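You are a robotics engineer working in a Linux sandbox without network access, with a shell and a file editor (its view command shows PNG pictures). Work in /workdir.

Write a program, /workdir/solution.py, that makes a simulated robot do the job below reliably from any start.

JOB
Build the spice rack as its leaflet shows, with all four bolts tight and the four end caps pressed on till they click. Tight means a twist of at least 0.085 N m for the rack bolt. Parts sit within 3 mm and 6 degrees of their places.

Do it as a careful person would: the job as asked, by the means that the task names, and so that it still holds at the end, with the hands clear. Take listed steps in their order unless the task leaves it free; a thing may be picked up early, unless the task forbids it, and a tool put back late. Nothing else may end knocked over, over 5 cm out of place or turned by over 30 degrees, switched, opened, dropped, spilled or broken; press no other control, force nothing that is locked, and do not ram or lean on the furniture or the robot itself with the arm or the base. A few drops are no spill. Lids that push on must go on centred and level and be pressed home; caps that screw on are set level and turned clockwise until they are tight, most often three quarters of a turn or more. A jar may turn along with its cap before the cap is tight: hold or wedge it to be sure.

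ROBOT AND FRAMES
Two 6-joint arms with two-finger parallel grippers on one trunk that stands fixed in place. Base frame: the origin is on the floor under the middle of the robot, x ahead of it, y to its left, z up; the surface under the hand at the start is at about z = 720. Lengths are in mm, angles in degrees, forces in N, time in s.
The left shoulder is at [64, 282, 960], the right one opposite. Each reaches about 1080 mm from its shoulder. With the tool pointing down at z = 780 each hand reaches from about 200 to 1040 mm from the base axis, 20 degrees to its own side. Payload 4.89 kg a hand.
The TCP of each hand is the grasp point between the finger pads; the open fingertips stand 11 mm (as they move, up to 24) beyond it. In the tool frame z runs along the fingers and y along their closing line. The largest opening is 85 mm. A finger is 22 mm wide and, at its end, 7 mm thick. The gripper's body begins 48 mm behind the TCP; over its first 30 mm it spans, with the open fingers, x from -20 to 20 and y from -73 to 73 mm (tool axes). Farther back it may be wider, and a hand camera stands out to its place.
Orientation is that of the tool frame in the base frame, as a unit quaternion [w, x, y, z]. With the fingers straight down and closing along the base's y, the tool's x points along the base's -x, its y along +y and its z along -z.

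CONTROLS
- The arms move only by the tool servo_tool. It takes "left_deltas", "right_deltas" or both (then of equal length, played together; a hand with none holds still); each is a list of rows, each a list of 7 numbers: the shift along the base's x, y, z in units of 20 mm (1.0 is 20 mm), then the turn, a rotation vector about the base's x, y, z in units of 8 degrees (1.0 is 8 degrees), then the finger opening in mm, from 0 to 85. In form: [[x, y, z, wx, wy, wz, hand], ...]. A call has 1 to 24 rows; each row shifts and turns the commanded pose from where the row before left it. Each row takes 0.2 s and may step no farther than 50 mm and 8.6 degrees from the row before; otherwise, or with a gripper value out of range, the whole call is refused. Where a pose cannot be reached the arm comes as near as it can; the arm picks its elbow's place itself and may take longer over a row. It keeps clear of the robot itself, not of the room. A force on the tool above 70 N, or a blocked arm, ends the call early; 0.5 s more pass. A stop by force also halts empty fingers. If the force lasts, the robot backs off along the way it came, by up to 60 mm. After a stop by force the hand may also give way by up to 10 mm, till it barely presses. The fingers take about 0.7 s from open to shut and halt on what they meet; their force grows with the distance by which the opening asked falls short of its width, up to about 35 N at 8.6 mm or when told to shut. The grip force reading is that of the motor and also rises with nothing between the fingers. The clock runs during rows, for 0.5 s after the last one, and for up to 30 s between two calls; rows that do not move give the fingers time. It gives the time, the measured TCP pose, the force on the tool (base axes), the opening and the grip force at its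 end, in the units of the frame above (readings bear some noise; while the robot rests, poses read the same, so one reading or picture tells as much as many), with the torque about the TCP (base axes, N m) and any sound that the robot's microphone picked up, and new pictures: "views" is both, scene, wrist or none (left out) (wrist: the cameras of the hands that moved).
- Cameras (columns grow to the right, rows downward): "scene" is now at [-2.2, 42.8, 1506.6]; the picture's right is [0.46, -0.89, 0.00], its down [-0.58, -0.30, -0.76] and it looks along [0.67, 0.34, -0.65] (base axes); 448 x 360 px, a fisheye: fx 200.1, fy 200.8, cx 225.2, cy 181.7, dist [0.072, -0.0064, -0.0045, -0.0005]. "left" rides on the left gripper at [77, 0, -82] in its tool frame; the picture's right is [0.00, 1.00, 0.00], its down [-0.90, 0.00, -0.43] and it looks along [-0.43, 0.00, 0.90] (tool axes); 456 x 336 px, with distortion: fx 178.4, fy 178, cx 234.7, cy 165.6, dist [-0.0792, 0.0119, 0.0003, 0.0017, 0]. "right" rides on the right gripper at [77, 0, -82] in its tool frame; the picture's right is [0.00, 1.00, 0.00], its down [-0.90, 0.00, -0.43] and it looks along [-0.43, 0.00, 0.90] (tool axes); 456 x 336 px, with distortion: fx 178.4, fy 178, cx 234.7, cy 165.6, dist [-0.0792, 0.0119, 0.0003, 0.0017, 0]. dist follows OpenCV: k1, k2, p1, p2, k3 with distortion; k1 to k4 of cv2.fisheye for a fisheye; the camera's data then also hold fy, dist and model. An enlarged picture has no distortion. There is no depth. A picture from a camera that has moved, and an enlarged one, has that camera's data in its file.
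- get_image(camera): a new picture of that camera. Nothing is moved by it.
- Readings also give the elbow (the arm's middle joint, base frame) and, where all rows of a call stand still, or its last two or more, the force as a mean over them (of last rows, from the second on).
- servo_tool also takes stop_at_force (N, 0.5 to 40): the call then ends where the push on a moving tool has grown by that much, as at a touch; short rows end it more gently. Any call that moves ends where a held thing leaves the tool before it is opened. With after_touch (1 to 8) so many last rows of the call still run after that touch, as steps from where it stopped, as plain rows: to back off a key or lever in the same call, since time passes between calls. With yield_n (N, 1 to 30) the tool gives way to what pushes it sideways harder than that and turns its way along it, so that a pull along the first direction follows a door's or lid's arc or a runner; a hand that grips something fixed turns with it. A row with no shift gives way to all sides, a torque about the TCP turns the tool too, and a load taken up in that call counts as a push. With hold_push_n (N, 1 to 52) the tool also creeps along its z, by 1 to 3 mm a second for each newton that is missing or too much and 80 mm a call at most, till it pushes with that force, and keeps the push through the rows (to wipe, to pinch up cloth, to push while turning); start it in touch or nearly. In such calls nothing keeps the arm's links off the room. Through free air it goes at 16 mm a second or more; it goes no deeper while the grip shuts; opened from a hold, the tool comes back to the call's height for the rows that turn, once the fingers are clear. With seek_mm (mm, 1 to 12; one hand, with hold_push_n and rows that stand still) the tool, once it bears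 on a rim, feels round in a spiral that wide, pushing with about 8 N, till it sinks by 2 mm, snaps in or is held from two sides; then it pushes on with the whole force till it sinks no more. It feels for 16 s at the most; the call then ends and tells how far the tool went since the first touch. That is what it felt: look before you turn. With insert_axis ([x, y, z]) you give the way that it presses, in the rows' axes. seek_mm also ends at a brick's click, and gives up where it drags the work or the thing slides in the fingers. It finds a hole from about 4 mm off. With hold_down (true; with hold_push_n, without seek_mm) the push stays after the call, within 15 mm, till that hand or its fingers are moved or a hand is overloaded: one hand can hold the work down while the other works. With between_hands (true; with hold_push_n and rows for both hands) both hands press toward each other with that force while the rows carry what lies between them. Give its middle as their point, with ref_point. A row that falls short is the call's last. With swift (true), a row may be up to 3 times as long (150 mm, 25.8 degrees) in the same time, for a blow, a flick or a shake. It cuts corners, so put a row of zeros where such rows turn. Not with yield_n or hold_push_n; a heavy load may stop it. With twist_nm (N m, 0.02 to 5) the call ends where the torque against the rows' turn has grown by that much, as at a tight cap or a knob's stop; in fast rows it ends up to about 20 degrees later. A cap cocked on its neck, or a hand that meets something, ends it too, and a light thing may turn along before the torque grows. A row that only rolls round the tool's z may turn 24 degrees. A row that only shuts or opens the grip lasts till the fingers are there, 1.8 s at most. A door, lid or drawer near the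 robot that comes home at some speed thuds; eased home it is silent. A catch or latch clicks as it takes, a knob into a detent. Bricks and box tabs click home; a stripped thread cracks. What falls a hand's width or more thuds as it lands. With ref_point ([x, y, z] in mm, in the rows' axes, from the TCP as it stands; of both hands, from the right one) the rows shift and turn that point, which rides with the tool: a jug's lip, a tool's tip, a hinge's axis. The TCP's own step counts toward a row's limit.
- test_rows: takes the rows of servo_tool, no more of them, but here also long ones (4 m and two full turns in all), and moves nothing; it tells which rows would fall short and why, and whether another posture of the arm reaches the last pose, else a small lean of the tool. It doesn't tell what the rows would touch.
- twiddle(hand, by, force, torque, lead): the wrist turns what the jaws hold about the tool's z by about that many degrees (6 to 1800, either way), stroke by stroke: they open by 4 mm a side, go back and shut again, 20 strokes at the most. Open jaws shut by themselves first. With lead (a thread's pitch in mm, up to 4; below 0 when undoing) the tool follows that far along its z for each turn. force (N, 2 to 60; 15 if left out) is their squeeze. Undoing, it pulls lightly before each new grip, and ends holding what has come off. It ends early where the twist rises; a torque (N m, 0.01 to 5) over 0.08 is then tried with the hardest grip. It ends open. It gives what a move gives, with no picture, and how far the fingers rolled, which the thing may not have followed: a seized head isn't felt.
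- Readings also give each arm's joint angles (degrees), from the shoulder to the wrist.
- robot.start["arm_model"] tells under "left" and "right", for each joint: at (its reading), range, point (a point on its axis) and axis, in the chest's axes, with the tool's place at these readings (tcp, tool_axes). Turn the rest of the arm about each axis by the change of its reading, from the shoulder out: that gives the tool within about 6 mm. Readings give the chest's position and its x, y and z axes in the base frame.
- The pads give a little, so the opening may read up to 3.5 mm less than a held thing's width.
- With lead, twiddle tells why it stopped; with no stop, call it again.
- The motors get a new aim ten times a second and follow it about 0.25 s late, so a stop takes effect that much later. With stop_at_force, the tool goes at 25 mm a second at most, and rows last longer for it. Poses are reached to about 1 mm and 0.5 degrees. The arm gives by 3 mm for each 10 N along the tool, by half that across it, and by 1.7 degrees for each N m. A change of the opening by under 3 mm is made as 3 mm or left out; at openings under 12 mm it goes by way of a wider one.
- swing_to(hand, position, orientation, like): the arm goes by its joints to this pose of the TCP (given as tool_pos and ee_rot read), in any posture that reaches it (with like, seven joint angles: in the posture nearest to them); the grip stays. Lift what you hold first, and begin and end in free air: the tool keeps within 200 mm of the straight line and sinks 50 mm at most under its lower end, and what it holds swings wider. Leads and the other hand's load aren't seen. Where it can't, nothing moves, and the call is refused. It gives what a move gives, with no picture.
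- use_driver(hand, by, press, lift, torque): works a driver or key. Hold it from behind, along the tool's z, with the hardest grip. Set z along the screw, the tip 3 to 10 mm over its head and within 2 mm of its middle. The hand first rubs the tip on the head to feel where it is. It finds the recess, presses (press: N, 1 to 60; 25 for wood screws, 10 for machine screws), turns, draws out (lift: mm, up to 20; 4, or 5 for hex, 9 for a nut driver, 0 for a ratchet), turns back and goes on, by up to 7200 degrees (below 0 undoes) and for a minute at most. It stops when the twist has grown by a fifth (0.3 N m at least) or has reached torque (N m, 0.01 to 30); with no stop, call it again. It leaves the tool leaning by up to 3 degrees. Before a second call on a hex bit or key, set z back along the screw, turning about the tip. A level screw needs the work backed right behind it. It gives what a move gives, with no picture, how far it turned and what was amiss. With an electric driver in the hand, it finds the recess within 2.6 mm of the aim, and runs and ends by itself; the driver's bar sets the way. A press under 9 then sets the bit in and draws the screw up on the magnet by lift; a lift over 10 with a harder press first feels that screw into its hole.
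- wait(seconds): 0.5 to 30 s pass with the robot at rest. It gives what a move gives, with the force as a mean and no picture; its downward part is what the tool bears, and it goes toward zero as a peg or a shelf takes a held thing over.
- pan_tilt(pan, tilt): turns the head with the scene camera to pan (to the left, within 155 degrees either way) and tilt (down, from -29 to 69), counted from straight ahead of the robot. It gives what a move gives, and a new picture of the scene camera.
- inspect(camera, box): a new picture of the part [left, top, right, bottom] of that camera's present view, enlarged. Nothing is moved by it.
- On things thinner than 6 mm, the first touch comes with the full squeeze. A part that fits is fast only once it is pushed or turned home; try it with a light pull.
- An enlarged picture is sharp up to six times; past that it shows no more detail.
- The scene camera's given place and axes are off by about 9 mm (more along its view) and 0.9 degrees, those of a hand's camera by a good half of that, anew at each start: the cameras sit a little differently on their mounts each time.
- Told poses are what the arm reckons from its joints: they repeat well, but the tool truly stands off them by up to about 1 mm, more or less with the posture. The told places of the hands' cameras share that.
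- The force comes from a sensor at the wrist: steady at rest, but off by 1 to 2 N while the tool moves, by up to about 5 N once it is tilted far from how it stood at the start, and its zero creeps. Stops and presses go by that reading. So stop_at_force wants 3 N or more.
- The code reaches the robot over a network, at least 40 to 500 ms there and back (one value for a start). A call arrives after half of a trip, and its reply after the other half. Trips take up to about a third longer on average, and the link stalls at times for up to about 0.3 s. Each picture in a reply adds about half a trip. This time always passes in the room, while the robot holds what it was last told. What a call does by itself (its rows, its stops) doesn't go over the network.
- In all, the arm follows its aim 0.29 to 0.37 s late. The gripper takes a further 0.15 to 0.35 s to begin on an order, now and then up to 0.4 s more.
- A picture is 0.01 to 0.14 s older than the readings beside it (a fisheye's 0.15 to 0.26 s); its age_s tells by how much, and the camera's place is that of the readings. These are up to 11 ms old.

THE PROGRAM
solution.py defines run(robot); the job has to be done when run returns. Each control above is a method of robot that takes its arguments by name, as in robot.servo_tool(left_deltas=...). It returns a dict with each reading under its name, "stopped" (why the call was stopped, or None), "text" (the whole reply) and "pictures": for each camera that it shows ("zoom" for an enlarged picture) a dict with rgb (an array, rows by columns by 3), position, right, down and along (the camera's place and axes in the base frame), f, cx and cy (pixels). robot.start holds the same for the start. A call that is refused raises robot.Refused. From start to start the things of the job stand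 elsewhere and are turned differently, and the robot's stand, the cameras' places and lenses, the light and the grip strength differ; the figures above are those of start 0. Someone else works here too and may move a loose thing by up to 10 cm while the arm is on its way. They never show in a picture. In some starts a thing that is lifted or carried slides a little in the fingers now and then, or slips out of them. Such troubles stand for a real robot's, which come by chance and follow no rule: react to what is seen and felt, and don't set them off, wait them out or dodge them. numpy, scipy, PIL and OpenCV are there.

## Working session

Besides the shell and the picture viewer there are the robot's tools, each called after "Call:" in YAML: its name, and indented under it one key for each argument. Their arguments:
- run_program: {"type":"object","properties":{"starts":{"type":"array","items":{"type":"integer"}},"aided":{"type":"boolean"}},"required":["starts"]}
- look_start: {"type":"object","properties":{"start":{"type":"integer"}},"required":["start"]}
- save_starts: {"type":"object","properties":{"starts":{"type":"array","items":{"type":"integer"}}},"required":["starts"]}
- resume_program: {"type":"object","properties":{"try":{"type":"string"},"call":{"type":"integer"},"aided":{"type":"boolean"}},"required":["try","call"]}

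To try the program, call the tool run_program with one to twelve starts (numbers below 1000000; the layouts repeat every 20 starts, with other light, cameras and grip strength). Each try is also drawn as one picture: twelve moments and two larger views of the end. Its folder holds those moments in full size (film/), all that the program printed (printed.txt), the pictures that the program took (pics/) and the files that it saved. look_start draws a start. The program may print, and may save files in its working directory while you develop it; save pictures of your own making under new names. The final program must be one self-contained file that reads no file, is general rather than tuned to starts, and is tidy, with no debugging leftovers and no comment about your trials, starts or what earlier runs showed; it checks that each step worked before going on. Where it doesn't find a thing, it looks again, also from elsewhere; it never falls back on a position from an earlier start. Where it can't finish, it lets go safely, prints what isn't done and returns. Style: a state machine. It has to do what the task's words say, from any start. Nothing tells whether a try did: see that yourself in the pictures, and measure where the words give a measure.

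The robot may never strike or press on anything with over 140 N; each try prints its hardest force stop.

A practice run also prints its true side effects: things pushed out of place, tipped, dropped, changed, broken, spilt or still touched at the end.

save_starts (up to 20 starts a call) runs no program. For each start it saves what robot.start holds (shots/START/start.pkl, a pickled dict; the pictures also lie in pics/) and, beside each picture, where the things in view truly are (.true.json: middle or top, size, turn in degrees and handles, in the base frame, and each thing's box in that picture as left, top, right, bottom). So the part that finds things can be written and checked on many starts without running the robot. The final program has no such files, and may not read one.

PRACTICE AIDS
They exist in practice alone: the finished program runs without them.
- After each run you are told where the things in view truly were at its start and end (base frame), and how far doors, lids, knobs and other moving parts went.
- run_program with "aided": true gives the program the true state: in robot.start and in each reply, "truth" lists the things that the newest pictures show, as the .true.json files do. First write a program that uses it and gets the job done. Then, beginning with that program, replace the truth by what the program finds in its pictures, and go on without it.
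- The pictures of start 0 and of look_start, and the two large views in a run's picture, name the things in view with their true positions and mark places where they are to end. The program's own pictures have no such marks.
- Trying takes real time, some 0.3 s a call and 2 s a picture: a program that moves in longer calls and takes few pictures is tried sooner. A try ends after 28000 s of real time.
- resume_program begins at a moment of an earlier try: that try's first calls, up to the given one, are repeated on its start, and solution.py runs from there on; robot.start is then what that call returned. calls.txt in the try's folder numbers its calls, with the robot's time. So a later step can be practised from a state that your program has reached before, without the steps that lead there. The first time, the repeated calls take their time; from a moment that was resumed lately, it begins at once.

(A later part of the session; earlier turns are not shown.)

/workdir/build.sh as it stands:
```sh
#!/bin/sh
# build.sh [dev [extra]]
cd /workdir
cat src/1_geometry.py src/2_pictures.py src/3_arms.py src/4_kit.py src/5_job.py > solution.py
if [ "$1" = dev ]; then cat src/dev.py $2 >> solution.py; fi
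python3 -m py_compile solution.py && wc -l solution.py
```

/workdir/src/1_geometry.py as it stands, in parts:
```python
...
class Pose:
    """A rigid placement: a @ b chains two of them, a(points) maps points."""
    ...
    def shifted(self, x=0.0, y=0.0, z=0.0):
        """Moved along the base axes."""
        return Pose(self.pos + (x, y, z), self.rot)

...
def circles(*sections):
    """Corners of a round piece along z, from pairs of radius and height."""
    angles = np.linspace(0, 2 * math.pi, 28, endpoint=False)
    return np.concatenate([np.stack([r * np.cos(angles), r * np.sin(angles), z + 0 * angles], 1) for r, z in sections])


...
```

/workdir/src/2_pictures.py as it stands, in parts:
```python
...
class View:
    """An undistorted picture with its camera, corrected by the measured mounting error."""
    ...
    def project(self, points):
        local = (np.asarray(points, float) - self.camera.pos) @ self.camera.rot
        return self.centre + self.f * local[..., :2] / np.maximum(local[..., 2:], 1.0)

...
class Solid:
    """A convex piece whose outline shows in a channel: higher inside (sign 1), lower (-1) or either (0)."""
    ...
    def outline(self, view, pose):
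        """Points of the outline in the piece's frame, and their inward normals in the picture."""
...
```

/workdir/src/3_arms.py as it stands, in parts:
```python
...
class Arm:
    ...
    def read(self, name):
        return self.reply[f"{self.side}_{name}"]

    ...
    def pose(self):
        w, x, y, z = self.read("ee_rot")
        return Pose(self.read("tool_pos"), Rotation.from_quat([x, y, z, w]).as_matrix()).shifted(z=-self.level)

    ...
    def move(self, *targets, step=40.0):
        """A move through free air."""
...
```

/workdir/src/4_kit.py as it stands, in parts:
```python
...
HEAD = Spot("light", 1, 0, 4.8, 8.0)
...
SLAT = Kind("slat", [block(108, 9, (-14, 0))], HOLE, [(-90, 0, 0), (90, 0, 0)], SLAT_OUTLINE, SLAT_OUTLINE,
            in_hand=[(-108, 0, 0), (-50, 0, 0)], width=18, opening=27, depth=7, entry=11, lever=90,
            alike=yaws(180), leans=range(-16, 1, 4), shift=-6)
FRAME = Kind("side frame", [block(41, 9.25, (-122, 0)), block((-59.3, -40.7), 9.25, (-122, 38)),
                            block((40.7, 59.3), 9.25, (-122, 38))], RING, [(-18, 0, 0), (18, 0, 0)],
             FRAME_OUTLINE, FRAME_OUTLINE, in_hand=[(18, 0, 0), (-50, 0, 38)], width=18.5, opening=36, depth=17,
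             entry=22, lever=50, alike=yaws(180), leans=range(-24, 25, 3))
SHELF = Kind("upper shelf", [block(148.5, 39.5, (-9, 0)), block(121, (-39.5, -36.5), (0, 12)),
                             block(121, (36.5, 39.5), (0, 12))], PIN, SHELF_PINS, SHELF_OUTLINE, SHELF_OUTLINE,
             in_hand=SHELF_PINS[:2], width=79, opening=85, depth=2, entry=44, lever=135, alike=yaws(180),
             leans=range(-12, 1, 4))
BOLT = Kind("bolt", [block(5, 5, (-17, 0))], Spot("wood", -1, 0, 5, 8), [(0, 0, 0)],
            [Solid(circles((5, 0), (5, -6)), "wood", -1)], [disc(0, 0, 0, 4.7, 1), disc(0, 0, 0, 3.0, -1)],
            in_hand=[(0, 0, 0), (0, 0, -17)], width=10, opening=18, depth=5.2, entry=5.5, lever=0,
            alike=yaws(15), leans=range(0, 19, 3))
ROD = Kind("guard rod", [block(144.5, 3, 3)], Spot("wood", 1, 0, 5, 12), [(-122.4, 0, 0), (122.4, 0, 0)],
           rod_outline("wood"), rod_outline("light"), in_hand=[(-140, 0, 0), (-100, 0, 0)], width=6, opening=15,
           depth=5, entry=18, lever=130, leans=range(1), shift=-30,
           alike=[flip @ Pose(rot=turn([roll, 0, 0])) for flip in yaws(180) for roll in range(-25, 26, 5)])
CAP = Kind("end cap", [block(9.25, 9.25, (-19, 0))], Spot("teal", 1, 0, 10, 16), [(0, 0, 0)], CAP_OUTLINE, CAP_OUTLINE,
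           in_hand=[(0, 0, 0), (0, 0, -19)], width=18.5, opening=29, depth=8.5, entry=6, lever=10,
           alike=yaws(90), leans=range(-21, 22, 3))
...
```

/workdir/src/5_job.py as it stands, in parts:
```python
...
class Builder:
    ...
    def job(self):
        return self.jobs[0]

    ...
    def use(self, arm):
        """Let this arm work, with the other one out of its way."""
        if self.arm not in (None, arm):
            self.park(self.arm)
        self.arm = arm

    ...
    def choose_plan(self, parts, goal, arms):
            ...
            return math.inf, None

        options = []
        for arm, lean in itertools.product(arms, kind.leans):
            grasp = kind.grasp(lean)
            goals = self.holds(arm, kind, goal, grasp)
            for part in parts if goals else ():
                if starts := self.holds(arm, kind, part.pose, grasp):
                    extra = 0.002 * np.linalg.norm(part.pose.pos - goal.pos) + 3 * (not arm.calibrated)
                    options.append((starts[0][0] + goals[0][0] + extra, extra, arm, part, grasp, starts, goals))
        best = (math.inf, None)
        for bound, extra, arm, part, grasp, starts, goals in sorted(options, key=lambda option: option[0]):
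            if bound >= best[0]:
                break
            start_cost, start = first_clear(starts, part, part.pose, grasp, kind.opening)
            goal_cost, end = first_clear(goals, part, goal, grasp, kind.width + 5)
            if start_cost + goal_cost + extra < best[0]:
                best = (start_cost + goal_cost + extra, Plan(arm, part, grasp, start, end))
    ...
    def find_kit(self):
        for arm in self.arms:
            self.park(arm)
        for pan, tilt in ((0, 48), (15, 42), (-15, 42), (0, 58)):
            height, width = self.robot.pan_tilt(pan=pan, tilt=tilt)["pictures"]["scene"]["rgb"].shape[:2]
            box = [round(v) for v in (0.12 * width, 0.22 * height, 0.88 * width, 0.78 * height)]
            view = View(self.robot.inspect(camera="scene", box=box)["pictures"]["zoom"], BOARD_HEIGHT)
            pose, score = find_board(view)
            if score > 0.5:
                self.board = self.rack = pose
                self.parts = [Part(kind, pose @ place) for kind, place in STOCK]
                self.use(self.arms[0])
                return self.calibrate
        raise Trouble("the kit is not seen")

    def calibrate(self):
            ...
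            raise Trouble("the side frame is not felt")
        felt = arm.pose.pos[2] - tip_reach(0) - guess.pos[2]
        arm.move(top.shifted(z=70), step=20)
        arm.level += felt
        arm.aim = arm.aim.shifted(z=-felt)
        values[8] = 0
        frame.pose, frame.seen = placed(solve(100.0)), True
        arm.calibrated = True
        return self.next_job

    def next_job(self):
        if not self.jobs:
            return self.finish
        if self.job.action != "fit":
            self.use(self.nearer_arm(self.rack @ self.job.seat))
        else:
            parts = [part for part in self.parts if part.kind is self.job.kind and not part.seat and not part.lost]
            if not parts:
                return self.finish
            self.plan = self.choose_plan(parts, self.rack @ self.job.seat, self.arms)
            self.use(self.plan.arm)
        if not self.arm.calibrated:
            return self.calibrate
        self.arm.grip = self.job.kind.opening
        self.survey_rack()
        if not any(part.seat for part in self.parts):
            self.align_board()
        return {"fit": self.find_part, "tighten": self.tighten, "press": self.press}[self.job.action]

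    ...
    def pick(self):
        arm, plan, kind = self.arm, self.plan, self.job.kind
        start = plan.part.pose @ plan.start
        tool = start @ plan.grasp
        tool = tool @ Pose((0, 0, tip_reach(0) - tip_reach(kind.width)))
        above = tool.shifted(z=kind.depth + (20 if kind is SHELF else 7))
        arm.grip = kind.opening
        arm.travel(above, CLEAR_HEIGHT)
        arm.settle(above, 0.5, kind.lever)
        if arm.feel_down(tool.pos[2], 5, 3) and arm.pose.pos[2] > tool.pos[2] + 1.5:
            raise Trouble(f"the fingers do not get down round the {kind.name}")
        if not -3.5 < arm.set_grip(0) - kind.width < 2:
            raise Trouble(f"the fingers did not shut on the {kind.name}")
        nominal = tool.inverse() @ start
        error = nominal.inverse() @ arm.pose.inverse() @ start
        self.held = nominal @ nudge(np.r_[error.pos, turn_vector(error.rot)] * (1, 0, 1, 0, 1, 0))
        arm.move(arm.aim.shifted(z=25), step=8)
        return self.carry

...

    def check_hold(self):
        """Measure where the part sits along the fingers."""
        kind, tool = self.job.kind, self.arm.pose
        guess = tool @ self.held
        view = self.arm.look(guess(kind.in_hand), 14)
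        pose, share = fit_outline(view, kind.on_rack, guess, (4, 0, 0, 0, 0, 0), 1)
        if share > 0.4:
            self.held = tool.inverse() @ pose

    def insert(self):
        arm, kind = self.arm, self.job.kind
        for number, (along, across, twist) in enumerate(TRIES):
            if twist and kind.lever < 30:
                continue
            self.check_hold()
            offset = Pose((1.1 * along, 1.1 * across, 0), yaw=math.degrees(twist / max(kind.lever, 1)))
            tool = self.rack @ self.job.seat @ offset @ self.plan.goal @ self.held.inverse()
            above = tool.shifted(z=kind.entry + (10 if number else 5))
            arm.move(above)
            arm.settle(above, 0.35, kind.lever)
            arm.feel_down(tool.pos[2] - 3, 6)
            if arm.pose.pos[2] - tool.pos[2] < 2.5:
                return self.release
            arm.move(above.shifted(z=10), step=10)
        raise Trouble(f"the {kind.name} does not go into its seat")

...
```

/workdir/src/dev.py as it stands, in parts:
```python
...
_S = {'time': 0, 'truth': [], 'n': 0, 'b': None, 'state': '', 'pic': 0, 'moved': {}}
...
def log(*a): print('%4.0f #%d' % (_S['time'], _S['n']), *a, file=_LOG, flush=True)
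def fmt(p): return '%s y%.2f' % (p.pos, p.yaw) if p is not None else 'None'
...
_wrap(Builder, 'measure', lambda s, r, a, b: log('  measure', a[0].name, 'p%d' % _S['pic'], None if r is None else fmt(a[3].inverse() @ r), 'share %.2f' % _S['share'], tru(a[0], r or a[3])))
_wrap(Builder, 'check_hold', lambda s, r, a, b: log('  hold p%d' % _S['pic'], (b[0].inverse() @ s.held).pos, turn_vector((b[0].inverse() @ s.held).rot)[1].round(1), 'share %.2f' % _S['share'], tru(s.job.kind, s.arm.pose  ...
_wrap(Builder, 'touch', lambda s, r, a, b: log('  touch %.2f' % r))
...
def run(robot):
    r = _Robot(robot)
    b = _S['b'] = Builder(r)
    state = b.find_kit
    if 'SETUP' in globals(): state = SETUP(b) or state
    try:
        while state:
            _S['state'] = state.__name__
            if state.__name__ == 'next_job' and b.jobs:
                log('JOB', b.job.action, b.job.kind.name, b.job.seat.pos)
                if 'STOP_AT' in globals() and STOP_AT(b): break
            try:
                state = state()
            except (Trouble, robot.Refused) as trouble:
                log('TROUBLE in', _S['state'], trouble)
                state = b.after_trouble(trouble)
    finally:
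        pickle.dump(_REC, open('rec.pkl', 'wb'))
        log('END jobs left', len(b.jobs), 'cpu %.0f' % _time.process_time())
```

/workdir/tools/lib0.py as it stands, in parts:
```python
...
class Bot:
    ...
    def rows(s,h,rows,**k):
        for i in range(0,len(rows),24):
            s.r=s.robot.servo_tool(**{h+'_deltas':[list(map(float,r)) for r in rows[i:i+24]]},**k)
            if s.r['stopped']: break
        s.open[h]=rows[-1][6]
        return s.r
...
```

View /workdir/runs/021_start0/film.png

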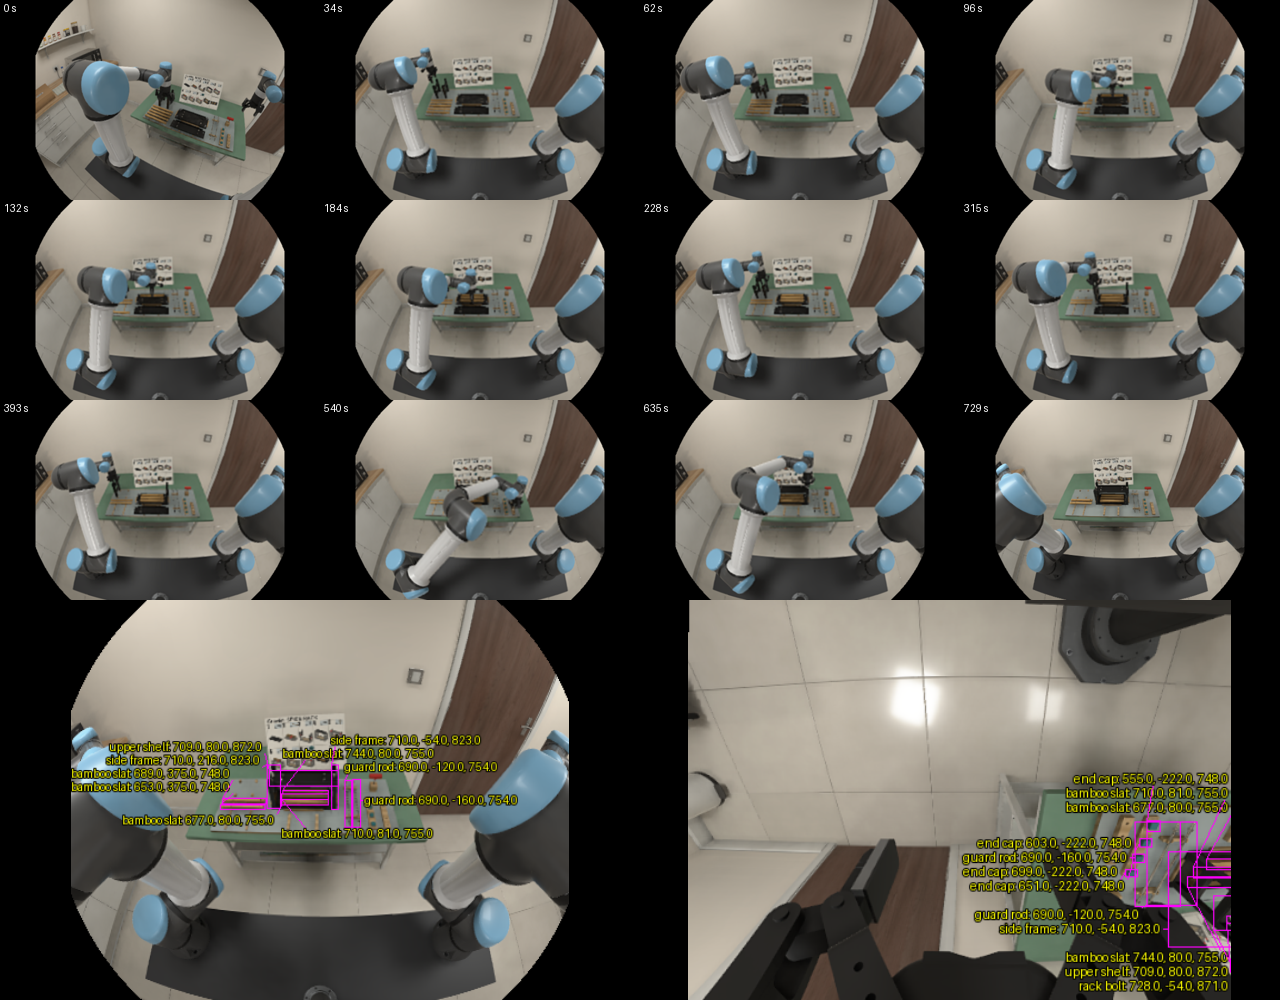

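```bash
cd /workdir && ls runs/021_start0/pics | head -8; ls runs/021_start0/pics | wc -l; cat tools/off.py; cat tools/mont.py
```

```text
000_left.json
000_left.png
000_right.json
000_right.png
000_scene.json
000_scene.png
004_scene.json
004_scene.png
210
"""offline helpers"""
import json,glob,pickle,sys
for f in ('1_geometry','2_pictures','3_arms'): exec(open('/workdir/src/%s.py'%f).read())
np.set_printoptions(precision=2,suppress=True,linewidth=200)
def load(f):
    p=json.load(open(f+'.json')); p={k:(np.array(v) if isinstance(v,list) else v) for k,v in p.items()}
    p['rgb']=cv2.imread(f+'.png')[...,::-1].copy(); return p
def overlay(view,solids,pose,text='',s=1.0):
    im=(255*(view.picture['rgb']/255.)**.7).astype(np.uint8); im=cv2.resize(im,None,fx=s,fy=s)
    for so in solids:
        pts,_=so.outline(view,pose)
        for u in (view.project(pose(pts))+.5)*s-.5 if len(pts) else []: cv2.circle(im,(int(u[0]*16),int(u[1]*16)),14,(255,0,0),-1,cv2.LINE_AA,4)
    cv2.putText(im,text,(2,12),0,.42,(255,255,0)); return im
def sheet(ims,cols,out='/tmp/m.png'):
    w=max(i.shape[1] for i in ims); rows=[]
    for k in range(0,len(ims),cols):
        h=max(i.shape[0] for i in ims[k:k+cols]); R=np.zeros((h+2,(w+2)*cols,3),np.uint8)
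        for j,i in enumerate(ims[k:k+cols]): R[:i.shape[0],j*(w+2):j*(w+2)+i.shape[1]]=i
        rows.append(R)
    cv2.imwrite(out,np.vstack(rows)[...,::-1])
#!/usr/bin/env python3
"""mont.py out cols scale files..."""
import sys
from PIL import Image, ImageDraw
out,cols,scale=sys.argv[1],int(sys.argv[2]),float(sys.argv[3])
fs=sys.argv[4:]
ims=[Image.open(f).convert('RGB') for f in fs]
ims=[im.resize((int(im.width*scale),int(im.height*scale)),Image.LANCZOS) for im in ims]
w=max(i.width for i in ims);h=max(i.height for i in ims)
rows=(len(ims)+cols-1)//cols
W=Image.new('RGB',(w*cols,h*rows))
d=ImageDraw.Draw(W)
for k,im in enumerate(ims):
    W.paste(im,((k%cols)*w,(k//cols)*h)); d.text(((k%cols)*w+3,(k//cols)*h+3),fs[k].split('/')[-1],fill=(255,255,0))
W.save(out)
```

```bash
cd /workdir && ls runs/021_start0/pics | grep png | tr '\n' ' '; head -12 runs/021_start0/calls.txt; cat runs/021_start0/pics/268_*.json
```

```text
000_left.png 000_right.png 000_scene.png 004_scene.png 005_zoom.png 008_zoom.png 010_zoom.png 013_zoom.png 015_zoom.png 018_zoom.png 020_zoom.png 023_zoom.png 025_zoom.png 032_zoom.png 033_zoom.png 035_zoom.png 038_zoom.png 039_zoom.png 042_zoom.png 055_zoom.png 069_zoom.png 071_zoom.png 072_zoom.png 075_zoom.png 084_zoom.png 093_zoom.png 095_zoom.png 096_zoom.png 099_zoom.png 106_zoom.png 116_zoom.png 119_zoom.png 120_zoom.png 122_zoom.png 136_zoom.png 137_zoom.png 139_zoom.png 146_zoom.png 155_zoom.png 157_zoom.png 158_zoom.png 160_zoom.png 171_zoom.png 179_zoom.png 188_zoom.png 197_zoom.png 202_zoom.png 207_zoom.png 212_zoom.png 220_zoom.png 228_zoom.png 243_zoom.png 244_zoom.png 246_zoom.png 253_zoom.png 263_zoom.png 265_zoom.png 266_zoom.png 268_zoom.png 280_zoom.png 281_zoom.png 283_zoom.png 285_zoom.png 290_zoom.png 291_zoom.png 293_zoom.png 299_zoom.png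 307_zoom.png 309_zoom.png 310_zoom.png 312_zoom.png 321_zoom.png 328_zoom.png 330_zoom.png 331_zoom.png 334_zoom.png 341_zoom.png 348_zoom.png 351_zoom.png 352_zoom.png 354_zoom.png 362_zoom.png 371_zoom.png 374_zoom.png 376_zoom.png 378_zoom.png 380_zoom.png 384_zoom.png 386_zoom.png 391_zoom.png 393_zoom.png 395_zoom.png 397_zoom.png 401_zoom.png 403_zoom.png 405_zoom.png 407_zoom.png 409_zoom.png 411_zoom.png 415_zoom.png 417_zoom.png 422_zoom.png 424_zoom.png 428_zoom.png 430_zoom.png 1 3.4 s servo_tool
2 6.8 s servo_tool
3 8.5 s pan_tilt
4 9.1 s inspect
5 13.9 s servo_tool
6 14.2 s inspect
7 18.1 s servo_tool
8 18.4 s inspect
9 20.5 s servo_tool
10 20.9 s inspect
11 24.7 s servo_tool
12 25.1 s inspect
{"position": [552.2, 82.5, 952.7], "right": [0.0037, 1.0, 0.0002], "down": [0.9028, -0.0033, 0.4301], "along": [0.4301, -0.0015, -0.9028], "f": 324.7, "cx": 217.1, "cy": 291.7, "age_s": 0.051}
```

```bash
cd /workdir && cat > tools/off.py <<'EOF'
"""offline helpers"""
import json,glob,pickle,sys,os
for f in ('1_geometry','2_pictures','3_arms','4_kit'): exec(open('/workdir/src/%s.py'%f).read())
np.set_printoptions(precision=2,suppress=True,linewidth=200)
KINDS={k.name:k for k in (SLAT,FRAME,SHELF,BOLT,ROD,CAP)}
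def load(f):
    p=json.load(open(f+'.json')); p={k:(np.array(v) if isinstance(v,list) else v) for k,v in p.items()}
    p['rgb']=cv2.imread(f+'.png')[...,::-1].copy(); return p
def zooms(run): return sorted((f[:-4] for f in glob.glob(run+'/pics/*_zoom.png')),key=lambda f:int(os.path.basename(f).split('_')[0]))
def recs(run):
    z=zooms(run); out=pickle.load(open(run+'/rec.pkl','rb'))
    for r in out: r['file']=z[r['pic']-1]; r['run']=run
    return out
def view_of(r):
    v=View(load(r['file']),735.); v.camera=Pose(*r['cam']); return v
def overlay(view,solids,pose,text='',s=1.0,gamma=.7):
    im=(255*(view.picture['rgb']/255.)**gamma).astype(np.uint8); im=cv2.resize(im,None,fx=s,fy=s)
    for so in solids:
        pts,_=so.outline(view,pose)
        for u in (view.project(pose(pts))+.5)*s-.5 if len(pts) else []: cv2.circle(im,(int(u[0]*16),int(u[1]*16)),14,(255,0,0),-1,cv2.LINE_AA,4)
    cv2.putText(im,text,(2,12),0,.42,(255,255,0)); return im
def sheet(ims,cols,out='/tmp/m.png'):
    w=max(i.shape[1] for i in ims); rows=[]
    for k in range(0,len(ims),cols):
        h=max(i.shape[0] for i in ims[k:k+cols]); R=np.zeros((h+2,(w+2)*cols,3),np.uint8)
        for j,i in enumerate(ims[k:k+cols]): R[:i.shape[0],j*(w+2):j*(w+2)+i.shape[1]]=i
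        rows.append(R)
    cv2.imwrite(out,np.vstack(rows)[...,::-1])
EOF
cat > tools/show.py <<'EOF'
#!/usr/bin/env python3
"""show.py run cols scale pics...  (with the fitted outline where there is one)"""
exec(open('/workdir/tools/off.py').read())
run=glob.glob('/workdir/runs/'+sys.argv[1]+'*')[0]; z=zooms(run); R=recs(run); ims=[]
for p in map(int,sys.argv[4:]):
    rs=[r for r in R if r['pic']==p]
    if rs:
        r=max(rs,key=lambda r:r['share']); k=KINDS[r['kind']]
        ims.append(overlay(view_of(r),k.on_board if r['state']=='find_part' else k.on_rack,Pose(*r['fit']),'p%d %s %.2f'%(p,r['state'],r['share']),float(sys.argv[3])))
    else: ims.append(overlay(View(load(z[p-1]),735.),[],None,'p%d'%p,float(sys.argv[3])))
sheet(ims,int(sys.argv[2]))
EOF
python3 tools/show.py 021_start0 3 1 67 68 69 34 39 58 59 63 16
```

```text
(no output)
```

View /tmp/m.png

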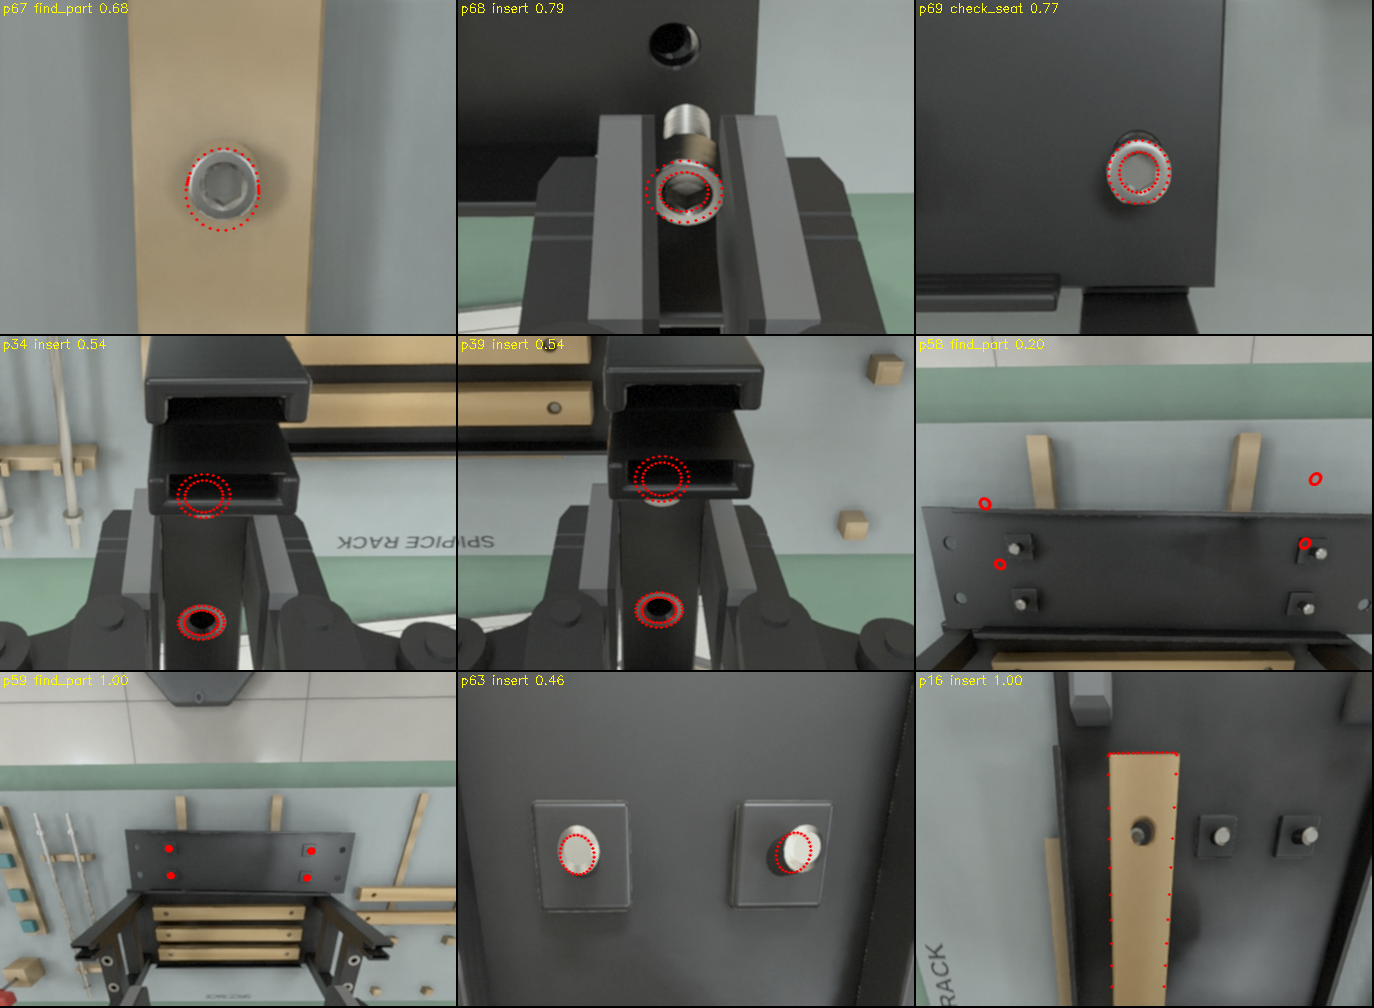

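```bash
cd /workdir && python3 - <<'EOF'
import re
p='src/5_job.py'; s=open(p).read()
s=s.replace('''                    extra = 0.002 * np.linalg.norm(part.pose.pos - goal.pos) + 3 * (not arm.calibrated)
''','''                    extra = 0.002 * np.linalg.norm(part.pose.pos - goal.pos) + 1.5 * (arm is not self.arm)
                    extra += 0.01 * np.linalg.norm(part.pose.pos + goal.pos - 2 * arm.links.shoulder) / 2
''')
s=s.replace('''            return self.finish
        if self.job.action != "fit":''','''            return self.finish
        for arm in self.arms if self.job.kind is SHELF else self.arms[:1]:
            if not arm.calibrated:
                self.use(arm)
                return self.calibrate
        if self.job.action != "fit":''')
s=s.replace('''self.rack @ self.job.seat, self.arms)
            self.use(self.plan.arm)
        if not self.arm.calibrated:
            return self.calibrate
''','''self.rack @ self.job.seat, [arm for arm in self.arms if arm.calibrated])
            self.use(self.plan.arm)
''')
s=s.replace('''        arm.move(arm.aim.shifted(z=25), step=8)
        return self.carry''','''        self.check_hold((3, 0, 0, 0, 0, 0))
        arm.move(arm.aim.shifted(z=25), step=8)
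        return self.carry''')
s=s.replace('def check_hold(self):','def check_hold(self, reach):').replace('guess, (4, 0, 0, 0, 0, 0), 1)','guess, reach, 1)')
s=s.replace('            self.check_hold()\n','            self.check_hold((0, 0, 6, 0, 0, 0))\n')
s=s.replace('''                self.use(self.arms[0])
                return self.calibrate''','''                return self.next_job''')
open(p,'w').write(s)
p='src/4_kit.py'; s=open(p).read()
s=s.replace('[Solid(circles((5, 0), (5, -6)), "wood", -1)]','[Solid(circles((4.8, 0)), "wood", -1)]')
open(p,'w').write(s)
p='src/dev.py'; s=open(p).read()
s=s.replace("log('  hold p%d' % _S['pic']","log('  hold', _S['state'], 'p%d' % _S['pic']")
s=s.replace("""                log('TROUBLE in', _S['state'], trouble)
""","""                log('TROUBLE in', _S['state'], trouble)
                if isinstance(trouble, Slipped): log('    at', fmt(b.arm.pose), 'from', b.plan.part.pose.pos, 'to', (b.rack @ b.job.seat).pos)
""")
open(p,'w').write(s)
EOF
cat > src/notight.py <<'EOF'

def SETUP(b):
    b.jobs = [j for j in b.jobs if j.action != 'tighten']
    for j in b.jobs:
        if j.spot is HEAD: j.marks = [(x, y, z + 5.6) for x, y, z in j.marks]
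EOF
./build.sh dev src/notight.py
```

```text
1204 solution.py
```

Call:
run_program:
  starts: [9,1,2,3]
  aided: true

```text
start 9: the program ran to its end; ended at 630 s after 447 calls; force stops 0; side effects: none; picture: runs/022_start9/film.png
truly, at the start (base frame, mm): bamboo slat middle [645.0, 225.0, 748.0], turned -90.0 degrees; bamboo slat middle [681.0, 225.0, 748.0], turned -90.0 degrees; bamboo slat middle [717.0, 225.0, 748.0], turned -90.0 degrees; bamboo slat middle [753.0, 225.0, 748.0], turned -90.0 degrees; bamboo slat middle [789.0, 225.0, 748.0], turned -90.0 degrees; side frame middle [882.0, 280.0, 815.0], turned -90.0 degrees; guard rod middle [790.0, -270.0, 754.0], turned 0.0 degrees; side frame middle [882.0, 190.0, 815.0], turned -90.0 degrees; guard rod middle [790.0, -310.0, 754.0], turned 0.0 degrees; upper shelf middle [670.0, -70.0, 755.0], turned -90.0 degrees; rack bolt middle [650.0, -435.0, 749.0], turned -90.0 degrees; end cap middle [655.0, -372.0, 748.0], turned -90.0 degrees; rack bolt middle [685.0, -435.0, 749.0], turned -90.0 degrees; end cap middle [703.0, -372.0, 748.0], turned -90.0 degrees; rack bolt middle [720.0, -435.0, 749.0], turned -90.0 degrees; end cap middle [751.0, -372.0, 748.0], turned -90.0 degrees
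truly, at the end (base frame, mm): bamboo slat middle [844.0, -70.0, 755.0], turned -90.0 degrees; bamboo slat middle [684.0, 223.0, 748.0], turned -90.0 degrees; bamboo slat middle [716.0, 225.0, 748.0], turned -90.0 degrees; bamboo slat middle [753.0, 225.0, 748.0], turned -90.0 degrees; bamboo slat middle [789.0, 225.0, 748.0], turned -90.0 degrees; side frame middle [882.0, 280.0, 815.0], turned -90.0 degrees; guard rod middle [790.0, -270.0, 754.0], turned 0.0 degrees; side frame middle [882.0, 190.0, 815.0], turned -90.0 degrees; guard rod middle [790.0, -310.0, 754.0], turned 0.0 degrees; upper shelf middle [670.0, -70.0, 755.0], turned -90.0 degrees; end cap middle [799.0, -372.0, 748.0], turned -90.0 degrees
trouble: the left arm did not get to [882. -56. 135.]
trouble: the left arm did not get to [853. -59. 139.]
trouble: the slat does not go into its seat
trouble: the slat does not go into its seat
trouble: the slat does not go into its seat
trouble: the slat does not go into its seat
trouble: the slat does not go into its seat
not done: fit the slat at [34.  0.] of the rack
not done: fit the slat at [0. 0.] of the rack
not done: fit the slat at [-34.   0.] of the rack
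not done: fit the side frame at [   0. -135.] of the rack
not done: fit the side frame at [  0. 135.] of the rack
not done: fit the upper shelf at [0. 0.] of the rack
not done: fit the bolt at [ 18. 135.] of the rack
not done: fit the bolt at [-18. 135.] of the rack
not done: fit the bolt at [  18. -135.] of the rack
not done: fit the bolt at [ -18. -135.] of the rack
not done: fit the slat at [17.  0.] of the rack
not done: fit the slat at [-17.   0.] of the rack
not done: fit the guard rod at [50.  0.] of the rack
not done: fit the guard rod at [-50.   0.] of the rack
not done: fit the end cap at [ 50. 135.] of the rack
not done: fit the end cap at [-50. 135.] of the rack
not done: press the end cap at [ 50. 135.] of the rack
not done: press the end cap at [-50. 135.] of the rack
not done: fit the end cap at [  50. -135.] of the rack
not done: fit the end cap at [ -50. -135.] of the rack
not done: press the end cap at [  50. -135.] of the rack
not done: press the end cap at [ -50. -135.] of the rack

start 1: the program ran to its end; ended at 915 s after 517 calls; force stops 0; side effects: none; picture: runs/022_start1/film.png
truly, at the start (base frame, mm): bamboo slat middle [495.0, 275.0, 748.0], turned -90.0 degrees; bamboo slat middle [531.0, 275.0, 748.0], turned -90.0 degrees; bamboo slat middle [567.0, 275.0, 748.0], turned -90.0 degrees; bamboo slat middle [603.0, 275.0, 748.0], turned -90.0 degrees; bamboo slat middle [639.0, 275.0, 748.0], turned -90.0 degrees; side frame middle [732.0, 330.0, 815.0], turned -90.0 degrees; guard rod middle [640.0, -220.0, 754.0], turned 0.0 degrees; side frame middle [732.0, 240.0, 815.0], turned -90.0 degrees; guard rod middle [640.0, -260.0, 754.0], turned 0.0 degrees; upper shelf middle [520.0, -20.0, 755.0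], turned -90.0 degrees; rack bolt middle [500.0, -385.0, 749.0], turned -90.0 degrees; end cap middle [505.0, -322.0, 748.0], turned -90.0 degrees; rack bolt middle [535.0, -385.0, 749.0], turned -90.0 degrees; end cap middle [553.0, -322.0, 748.0], turned -90.0 degrees; rack bolt middle [570.0, -385.0, 749.0], turned -90.0 degrees; end cap middle [601.0, -322.0, 748.0], turned -90.0 degrees
truly, at the end (base frame, mm): bamboo slat middle [694.0, -19.0, 755.0], turned -90.0 degrees; bamboo slat middle [660.0, -19.0, 755.0], turned -90.0 degrees; bamboo slat middle [626.0, -20.0, 755.0], turned -90.0 degrees; bamboo slat middle [676.0, -19.0, 880.0], turned -89.0 degrees; bamboo slat middle [643.0, -19.0, 880.0], turned -90.0 degrees; side frame middle [660.0, 115.0, 823.0], turned -90.0 degrees; guard rod middle [610.0, -20.0, 891.0], turned 90.0 degrees; side frame middle [660.0, -155.0, 823.0], turned -90.0 degrees; guard rod middle [710.0, -20.0, 891.0], turned 90.0 degrees; upper shelf middle [659.0, -20.0, 871.0], turned -90.0 degrees; rack bolt middle [678.0, -155.0, 871.0], turned -90.0 degrees; end cap middle [710.0, -155.0, 906.0], turned -90.0 degrees; rack bolt middle [642.0, -155.0, 871.0], turned -90.0 degrees; end cap middle [610.0, -155.0, 906.0], turned -90.0 degrees
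trouble: the part left the fingers
trouble: the part left the fingers
trouble: the part left the fingers
the spice rack is built

start 2: the program ran to its end; ended at 758 s after 452 calls; force stops 0; side effects: none; picture: runs/022_start2/film.png
truly, at the start (base frame, mm): bamboo slat middle [595.0, 425.0, 748.0], turned -90.0 degrees; bamboo slat middle [631.0, 425.0, 748.0], turned -90.0 degrees; bamboo slat middle [667.0, 425.0, 748.0], turned -90.0 degrees; bamboo slat middle [703.0, 425.0, 748.0], turned -90.0 degrees; bamboo slat middle [739.0, 425.0, 748.0], turned -90.0 degrees; side frame middle [832.0, 480.0, 815.0], turned -90.0 degrees; guard rod middle [740.0, -70.0, 754.0], turned 0.0 degrees; side frame middle [832.0, 390.0, 815.0], turned -90.0 degrees; guard rod middle [740.0, -110.0, 754.0], turned 0.0 degrees; upper shelf middle [620.0, 130.0, 755.0], turned -90.0 degrees; end cap middle [605.0, -172.0, 748.0], turned -90.0 degrees; end cap middle [653.0, -172.0, 748.0], turned -90.0 degrees; end cap middle [701.0, -172.0, 748.0], turned -90.0 degrees; end cap middle [749.0, -172.0, 748.0], turned -90.0 degrees; red hex key middle [830.0, -205.0, 787.0], turned 0.0 degrees; spice rack board middle [740.0, 130.0, 747.0], turned -90.0 degrees
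truly, at the end (base frame, mm): bamboo slat middle [795.0, 130.0, 755.0], turned -90.0 degrees; bamboo slat middle [761.0, 130.0, 755.0], turned -90.0 degrees; bamboo slat middle [726.0, 130.0, 755.0], turned -90.0 degrees; bamboo slat middle [778.0, 130.0, 880.0], turned -90.0 degrees; bamboo slat middle [744.0, 129.0, 880.0], turned -90.0 degrees; side frame middle [760.0, 265.0, 823.0], turned -90.0 degrees; guard rod middle [740.0, -70.0, 754.0], turned 0.0 degrees; side frame middle [759.0, -5.0, 823.0], turned -90.0 degrees; guard rod middle [810.0, 129.0, 891.0], turned 90.0 degrees; upper shelf middle [760.0, 130.0, 871.0], turned -90.0 degrees; rack bolt middle [778.0, 265.0, 871.0], turned -90.0 degrees; end cap middle [605.0, -172.0, 748.0], turned -90.0 degrees; rack bolt middle [742.0, 265.0, 871.0], turned -90.0 degrees; end cap middle [653.0, -172.0, 748.0], turned -90.0 degrees; rack bolt middle [777.0, -5.0, 871.0], turned -91.0 degrees; end cap middle [701.0, -172.0, 748.0], turned -90.0 degrees
trouble: the rack is not seen
trouble: the rack is not seen
trouble: the rack is not seen
trouble: the rack is not seen
trouble: the rack is not seen
trouble: the rack is not seen
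trouble: the rack is not seen
not done: fit the guard rod at [-50.   0.] of the rack
not done: fit the end cap at [ 50. 135.] of the rack
not done: fit the end cap at [-50. 135.] of the rack
not done: press the end cap at [ 50. 135.] of the rack
not done: press the end cap at [-50. 135.] of the rack
not done: fit the end cap at [  50. -135.] of the rack
not done: fit the end cap at [ -50. -135.] of the rack
not done: press the end cap at [  50. -135.] of the rack
not done: press the end cap at [ -50. -135.] of the rack

start 3: the program ran to its end; ended at 943 s after 529 calls; force stops 0; side effects: none; picture: runs/022_start3/film.png
truly, at the start (base frame, mm): bamboo slat middle [595.0, 325.0, 748.0], turned -90.0 degrees; bamboo slat middle [631.0, 325.0, 748.0], turned -90.0 degrees; bamboo slat middle [667.0, 325.0, 748.0], turned -90.0 degrees; bamboo slat middle [703.0, 325.0, 748.0], turned -90.0 degrees; bamboo slat middle [739.0, 325.0, 748.0], turned -90.0 degrees; side frame middle [832.0, 380.0, 815.0], turned -90.0 degrees; guard rod middle [740.0, -170.0, 754.0], turned 0.0 degrees; side frame middle [832.0, 290.0, 815.0], turned -90.0 degrees; guard rod middle [740.0, -210.0, 754.0], turned 0.0 degrees; upper shelf middle [620.0, 30.0, 755.0], turned -90.0 degrees; rack bolt middle [600.0, -335.0, 749.0], turned -90.0 degrees; end cap middle [605.0, -272.0, 748.0], turned -90.0 degrees; rack bolt middle [635.0, -335.0, 749.0], turned -90.0 degrees; end cap middle [653.0, -272.0, 748.0], turned -90.0 degrees; end cap middle [701.0, -272.0, 748.0], turned -90.0 degrees; rack bolt middle [705.0, -335.0, 749.0], turned -90.0 degrees
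truly, at the end (base frame, mm): bamboo slat middle [795.0, 30.0, 755.0], turned -90.0 degrees; bamboo slat middle [761.0, 30.0, 755.0], turned -90.0 degrees; bamboo slat middle [726.0, 30.0, 755.0], turned -90.0 degrees; bamboo slat middle [778.0, 30.0, 880.0], turned -90.0 degrees; bamboo slat middle [743.0, 30.0, 880.0], turned -90.0 degrees; side frame middle [759.0, 165.0, 823.0], turned -90.0 degrees; guard rod middle [710.0, 30.0, 891.0], turned 90.0 degrees; side frame middle [760.0, -105.0, 823.0], turned -90.0 degrees; guard rod middle [810.0, 30.0, 891.0], turned 90.0 degrees; upper shelf middle [760.0, 29.0, 871.0], turned -90.0 degrees; end cap middle [709.0, 165.0, 906.0], turned -90.0 degrees; rack bolt middle [778.0, -105.0, 871.0], turned -90.0 degrees; end cap middle [810.0, -105.0, 906.0], turned -90.0 degrees; rack bolt middle [742.0, -105.0, 871.0], turned -90.0 degrees; end cap middle [710.0, -105.0, 906.0], turned -90.0 degrees
trouble: the rack is not seen
the guard rod is not seen in its seat
the spice rack is built
```

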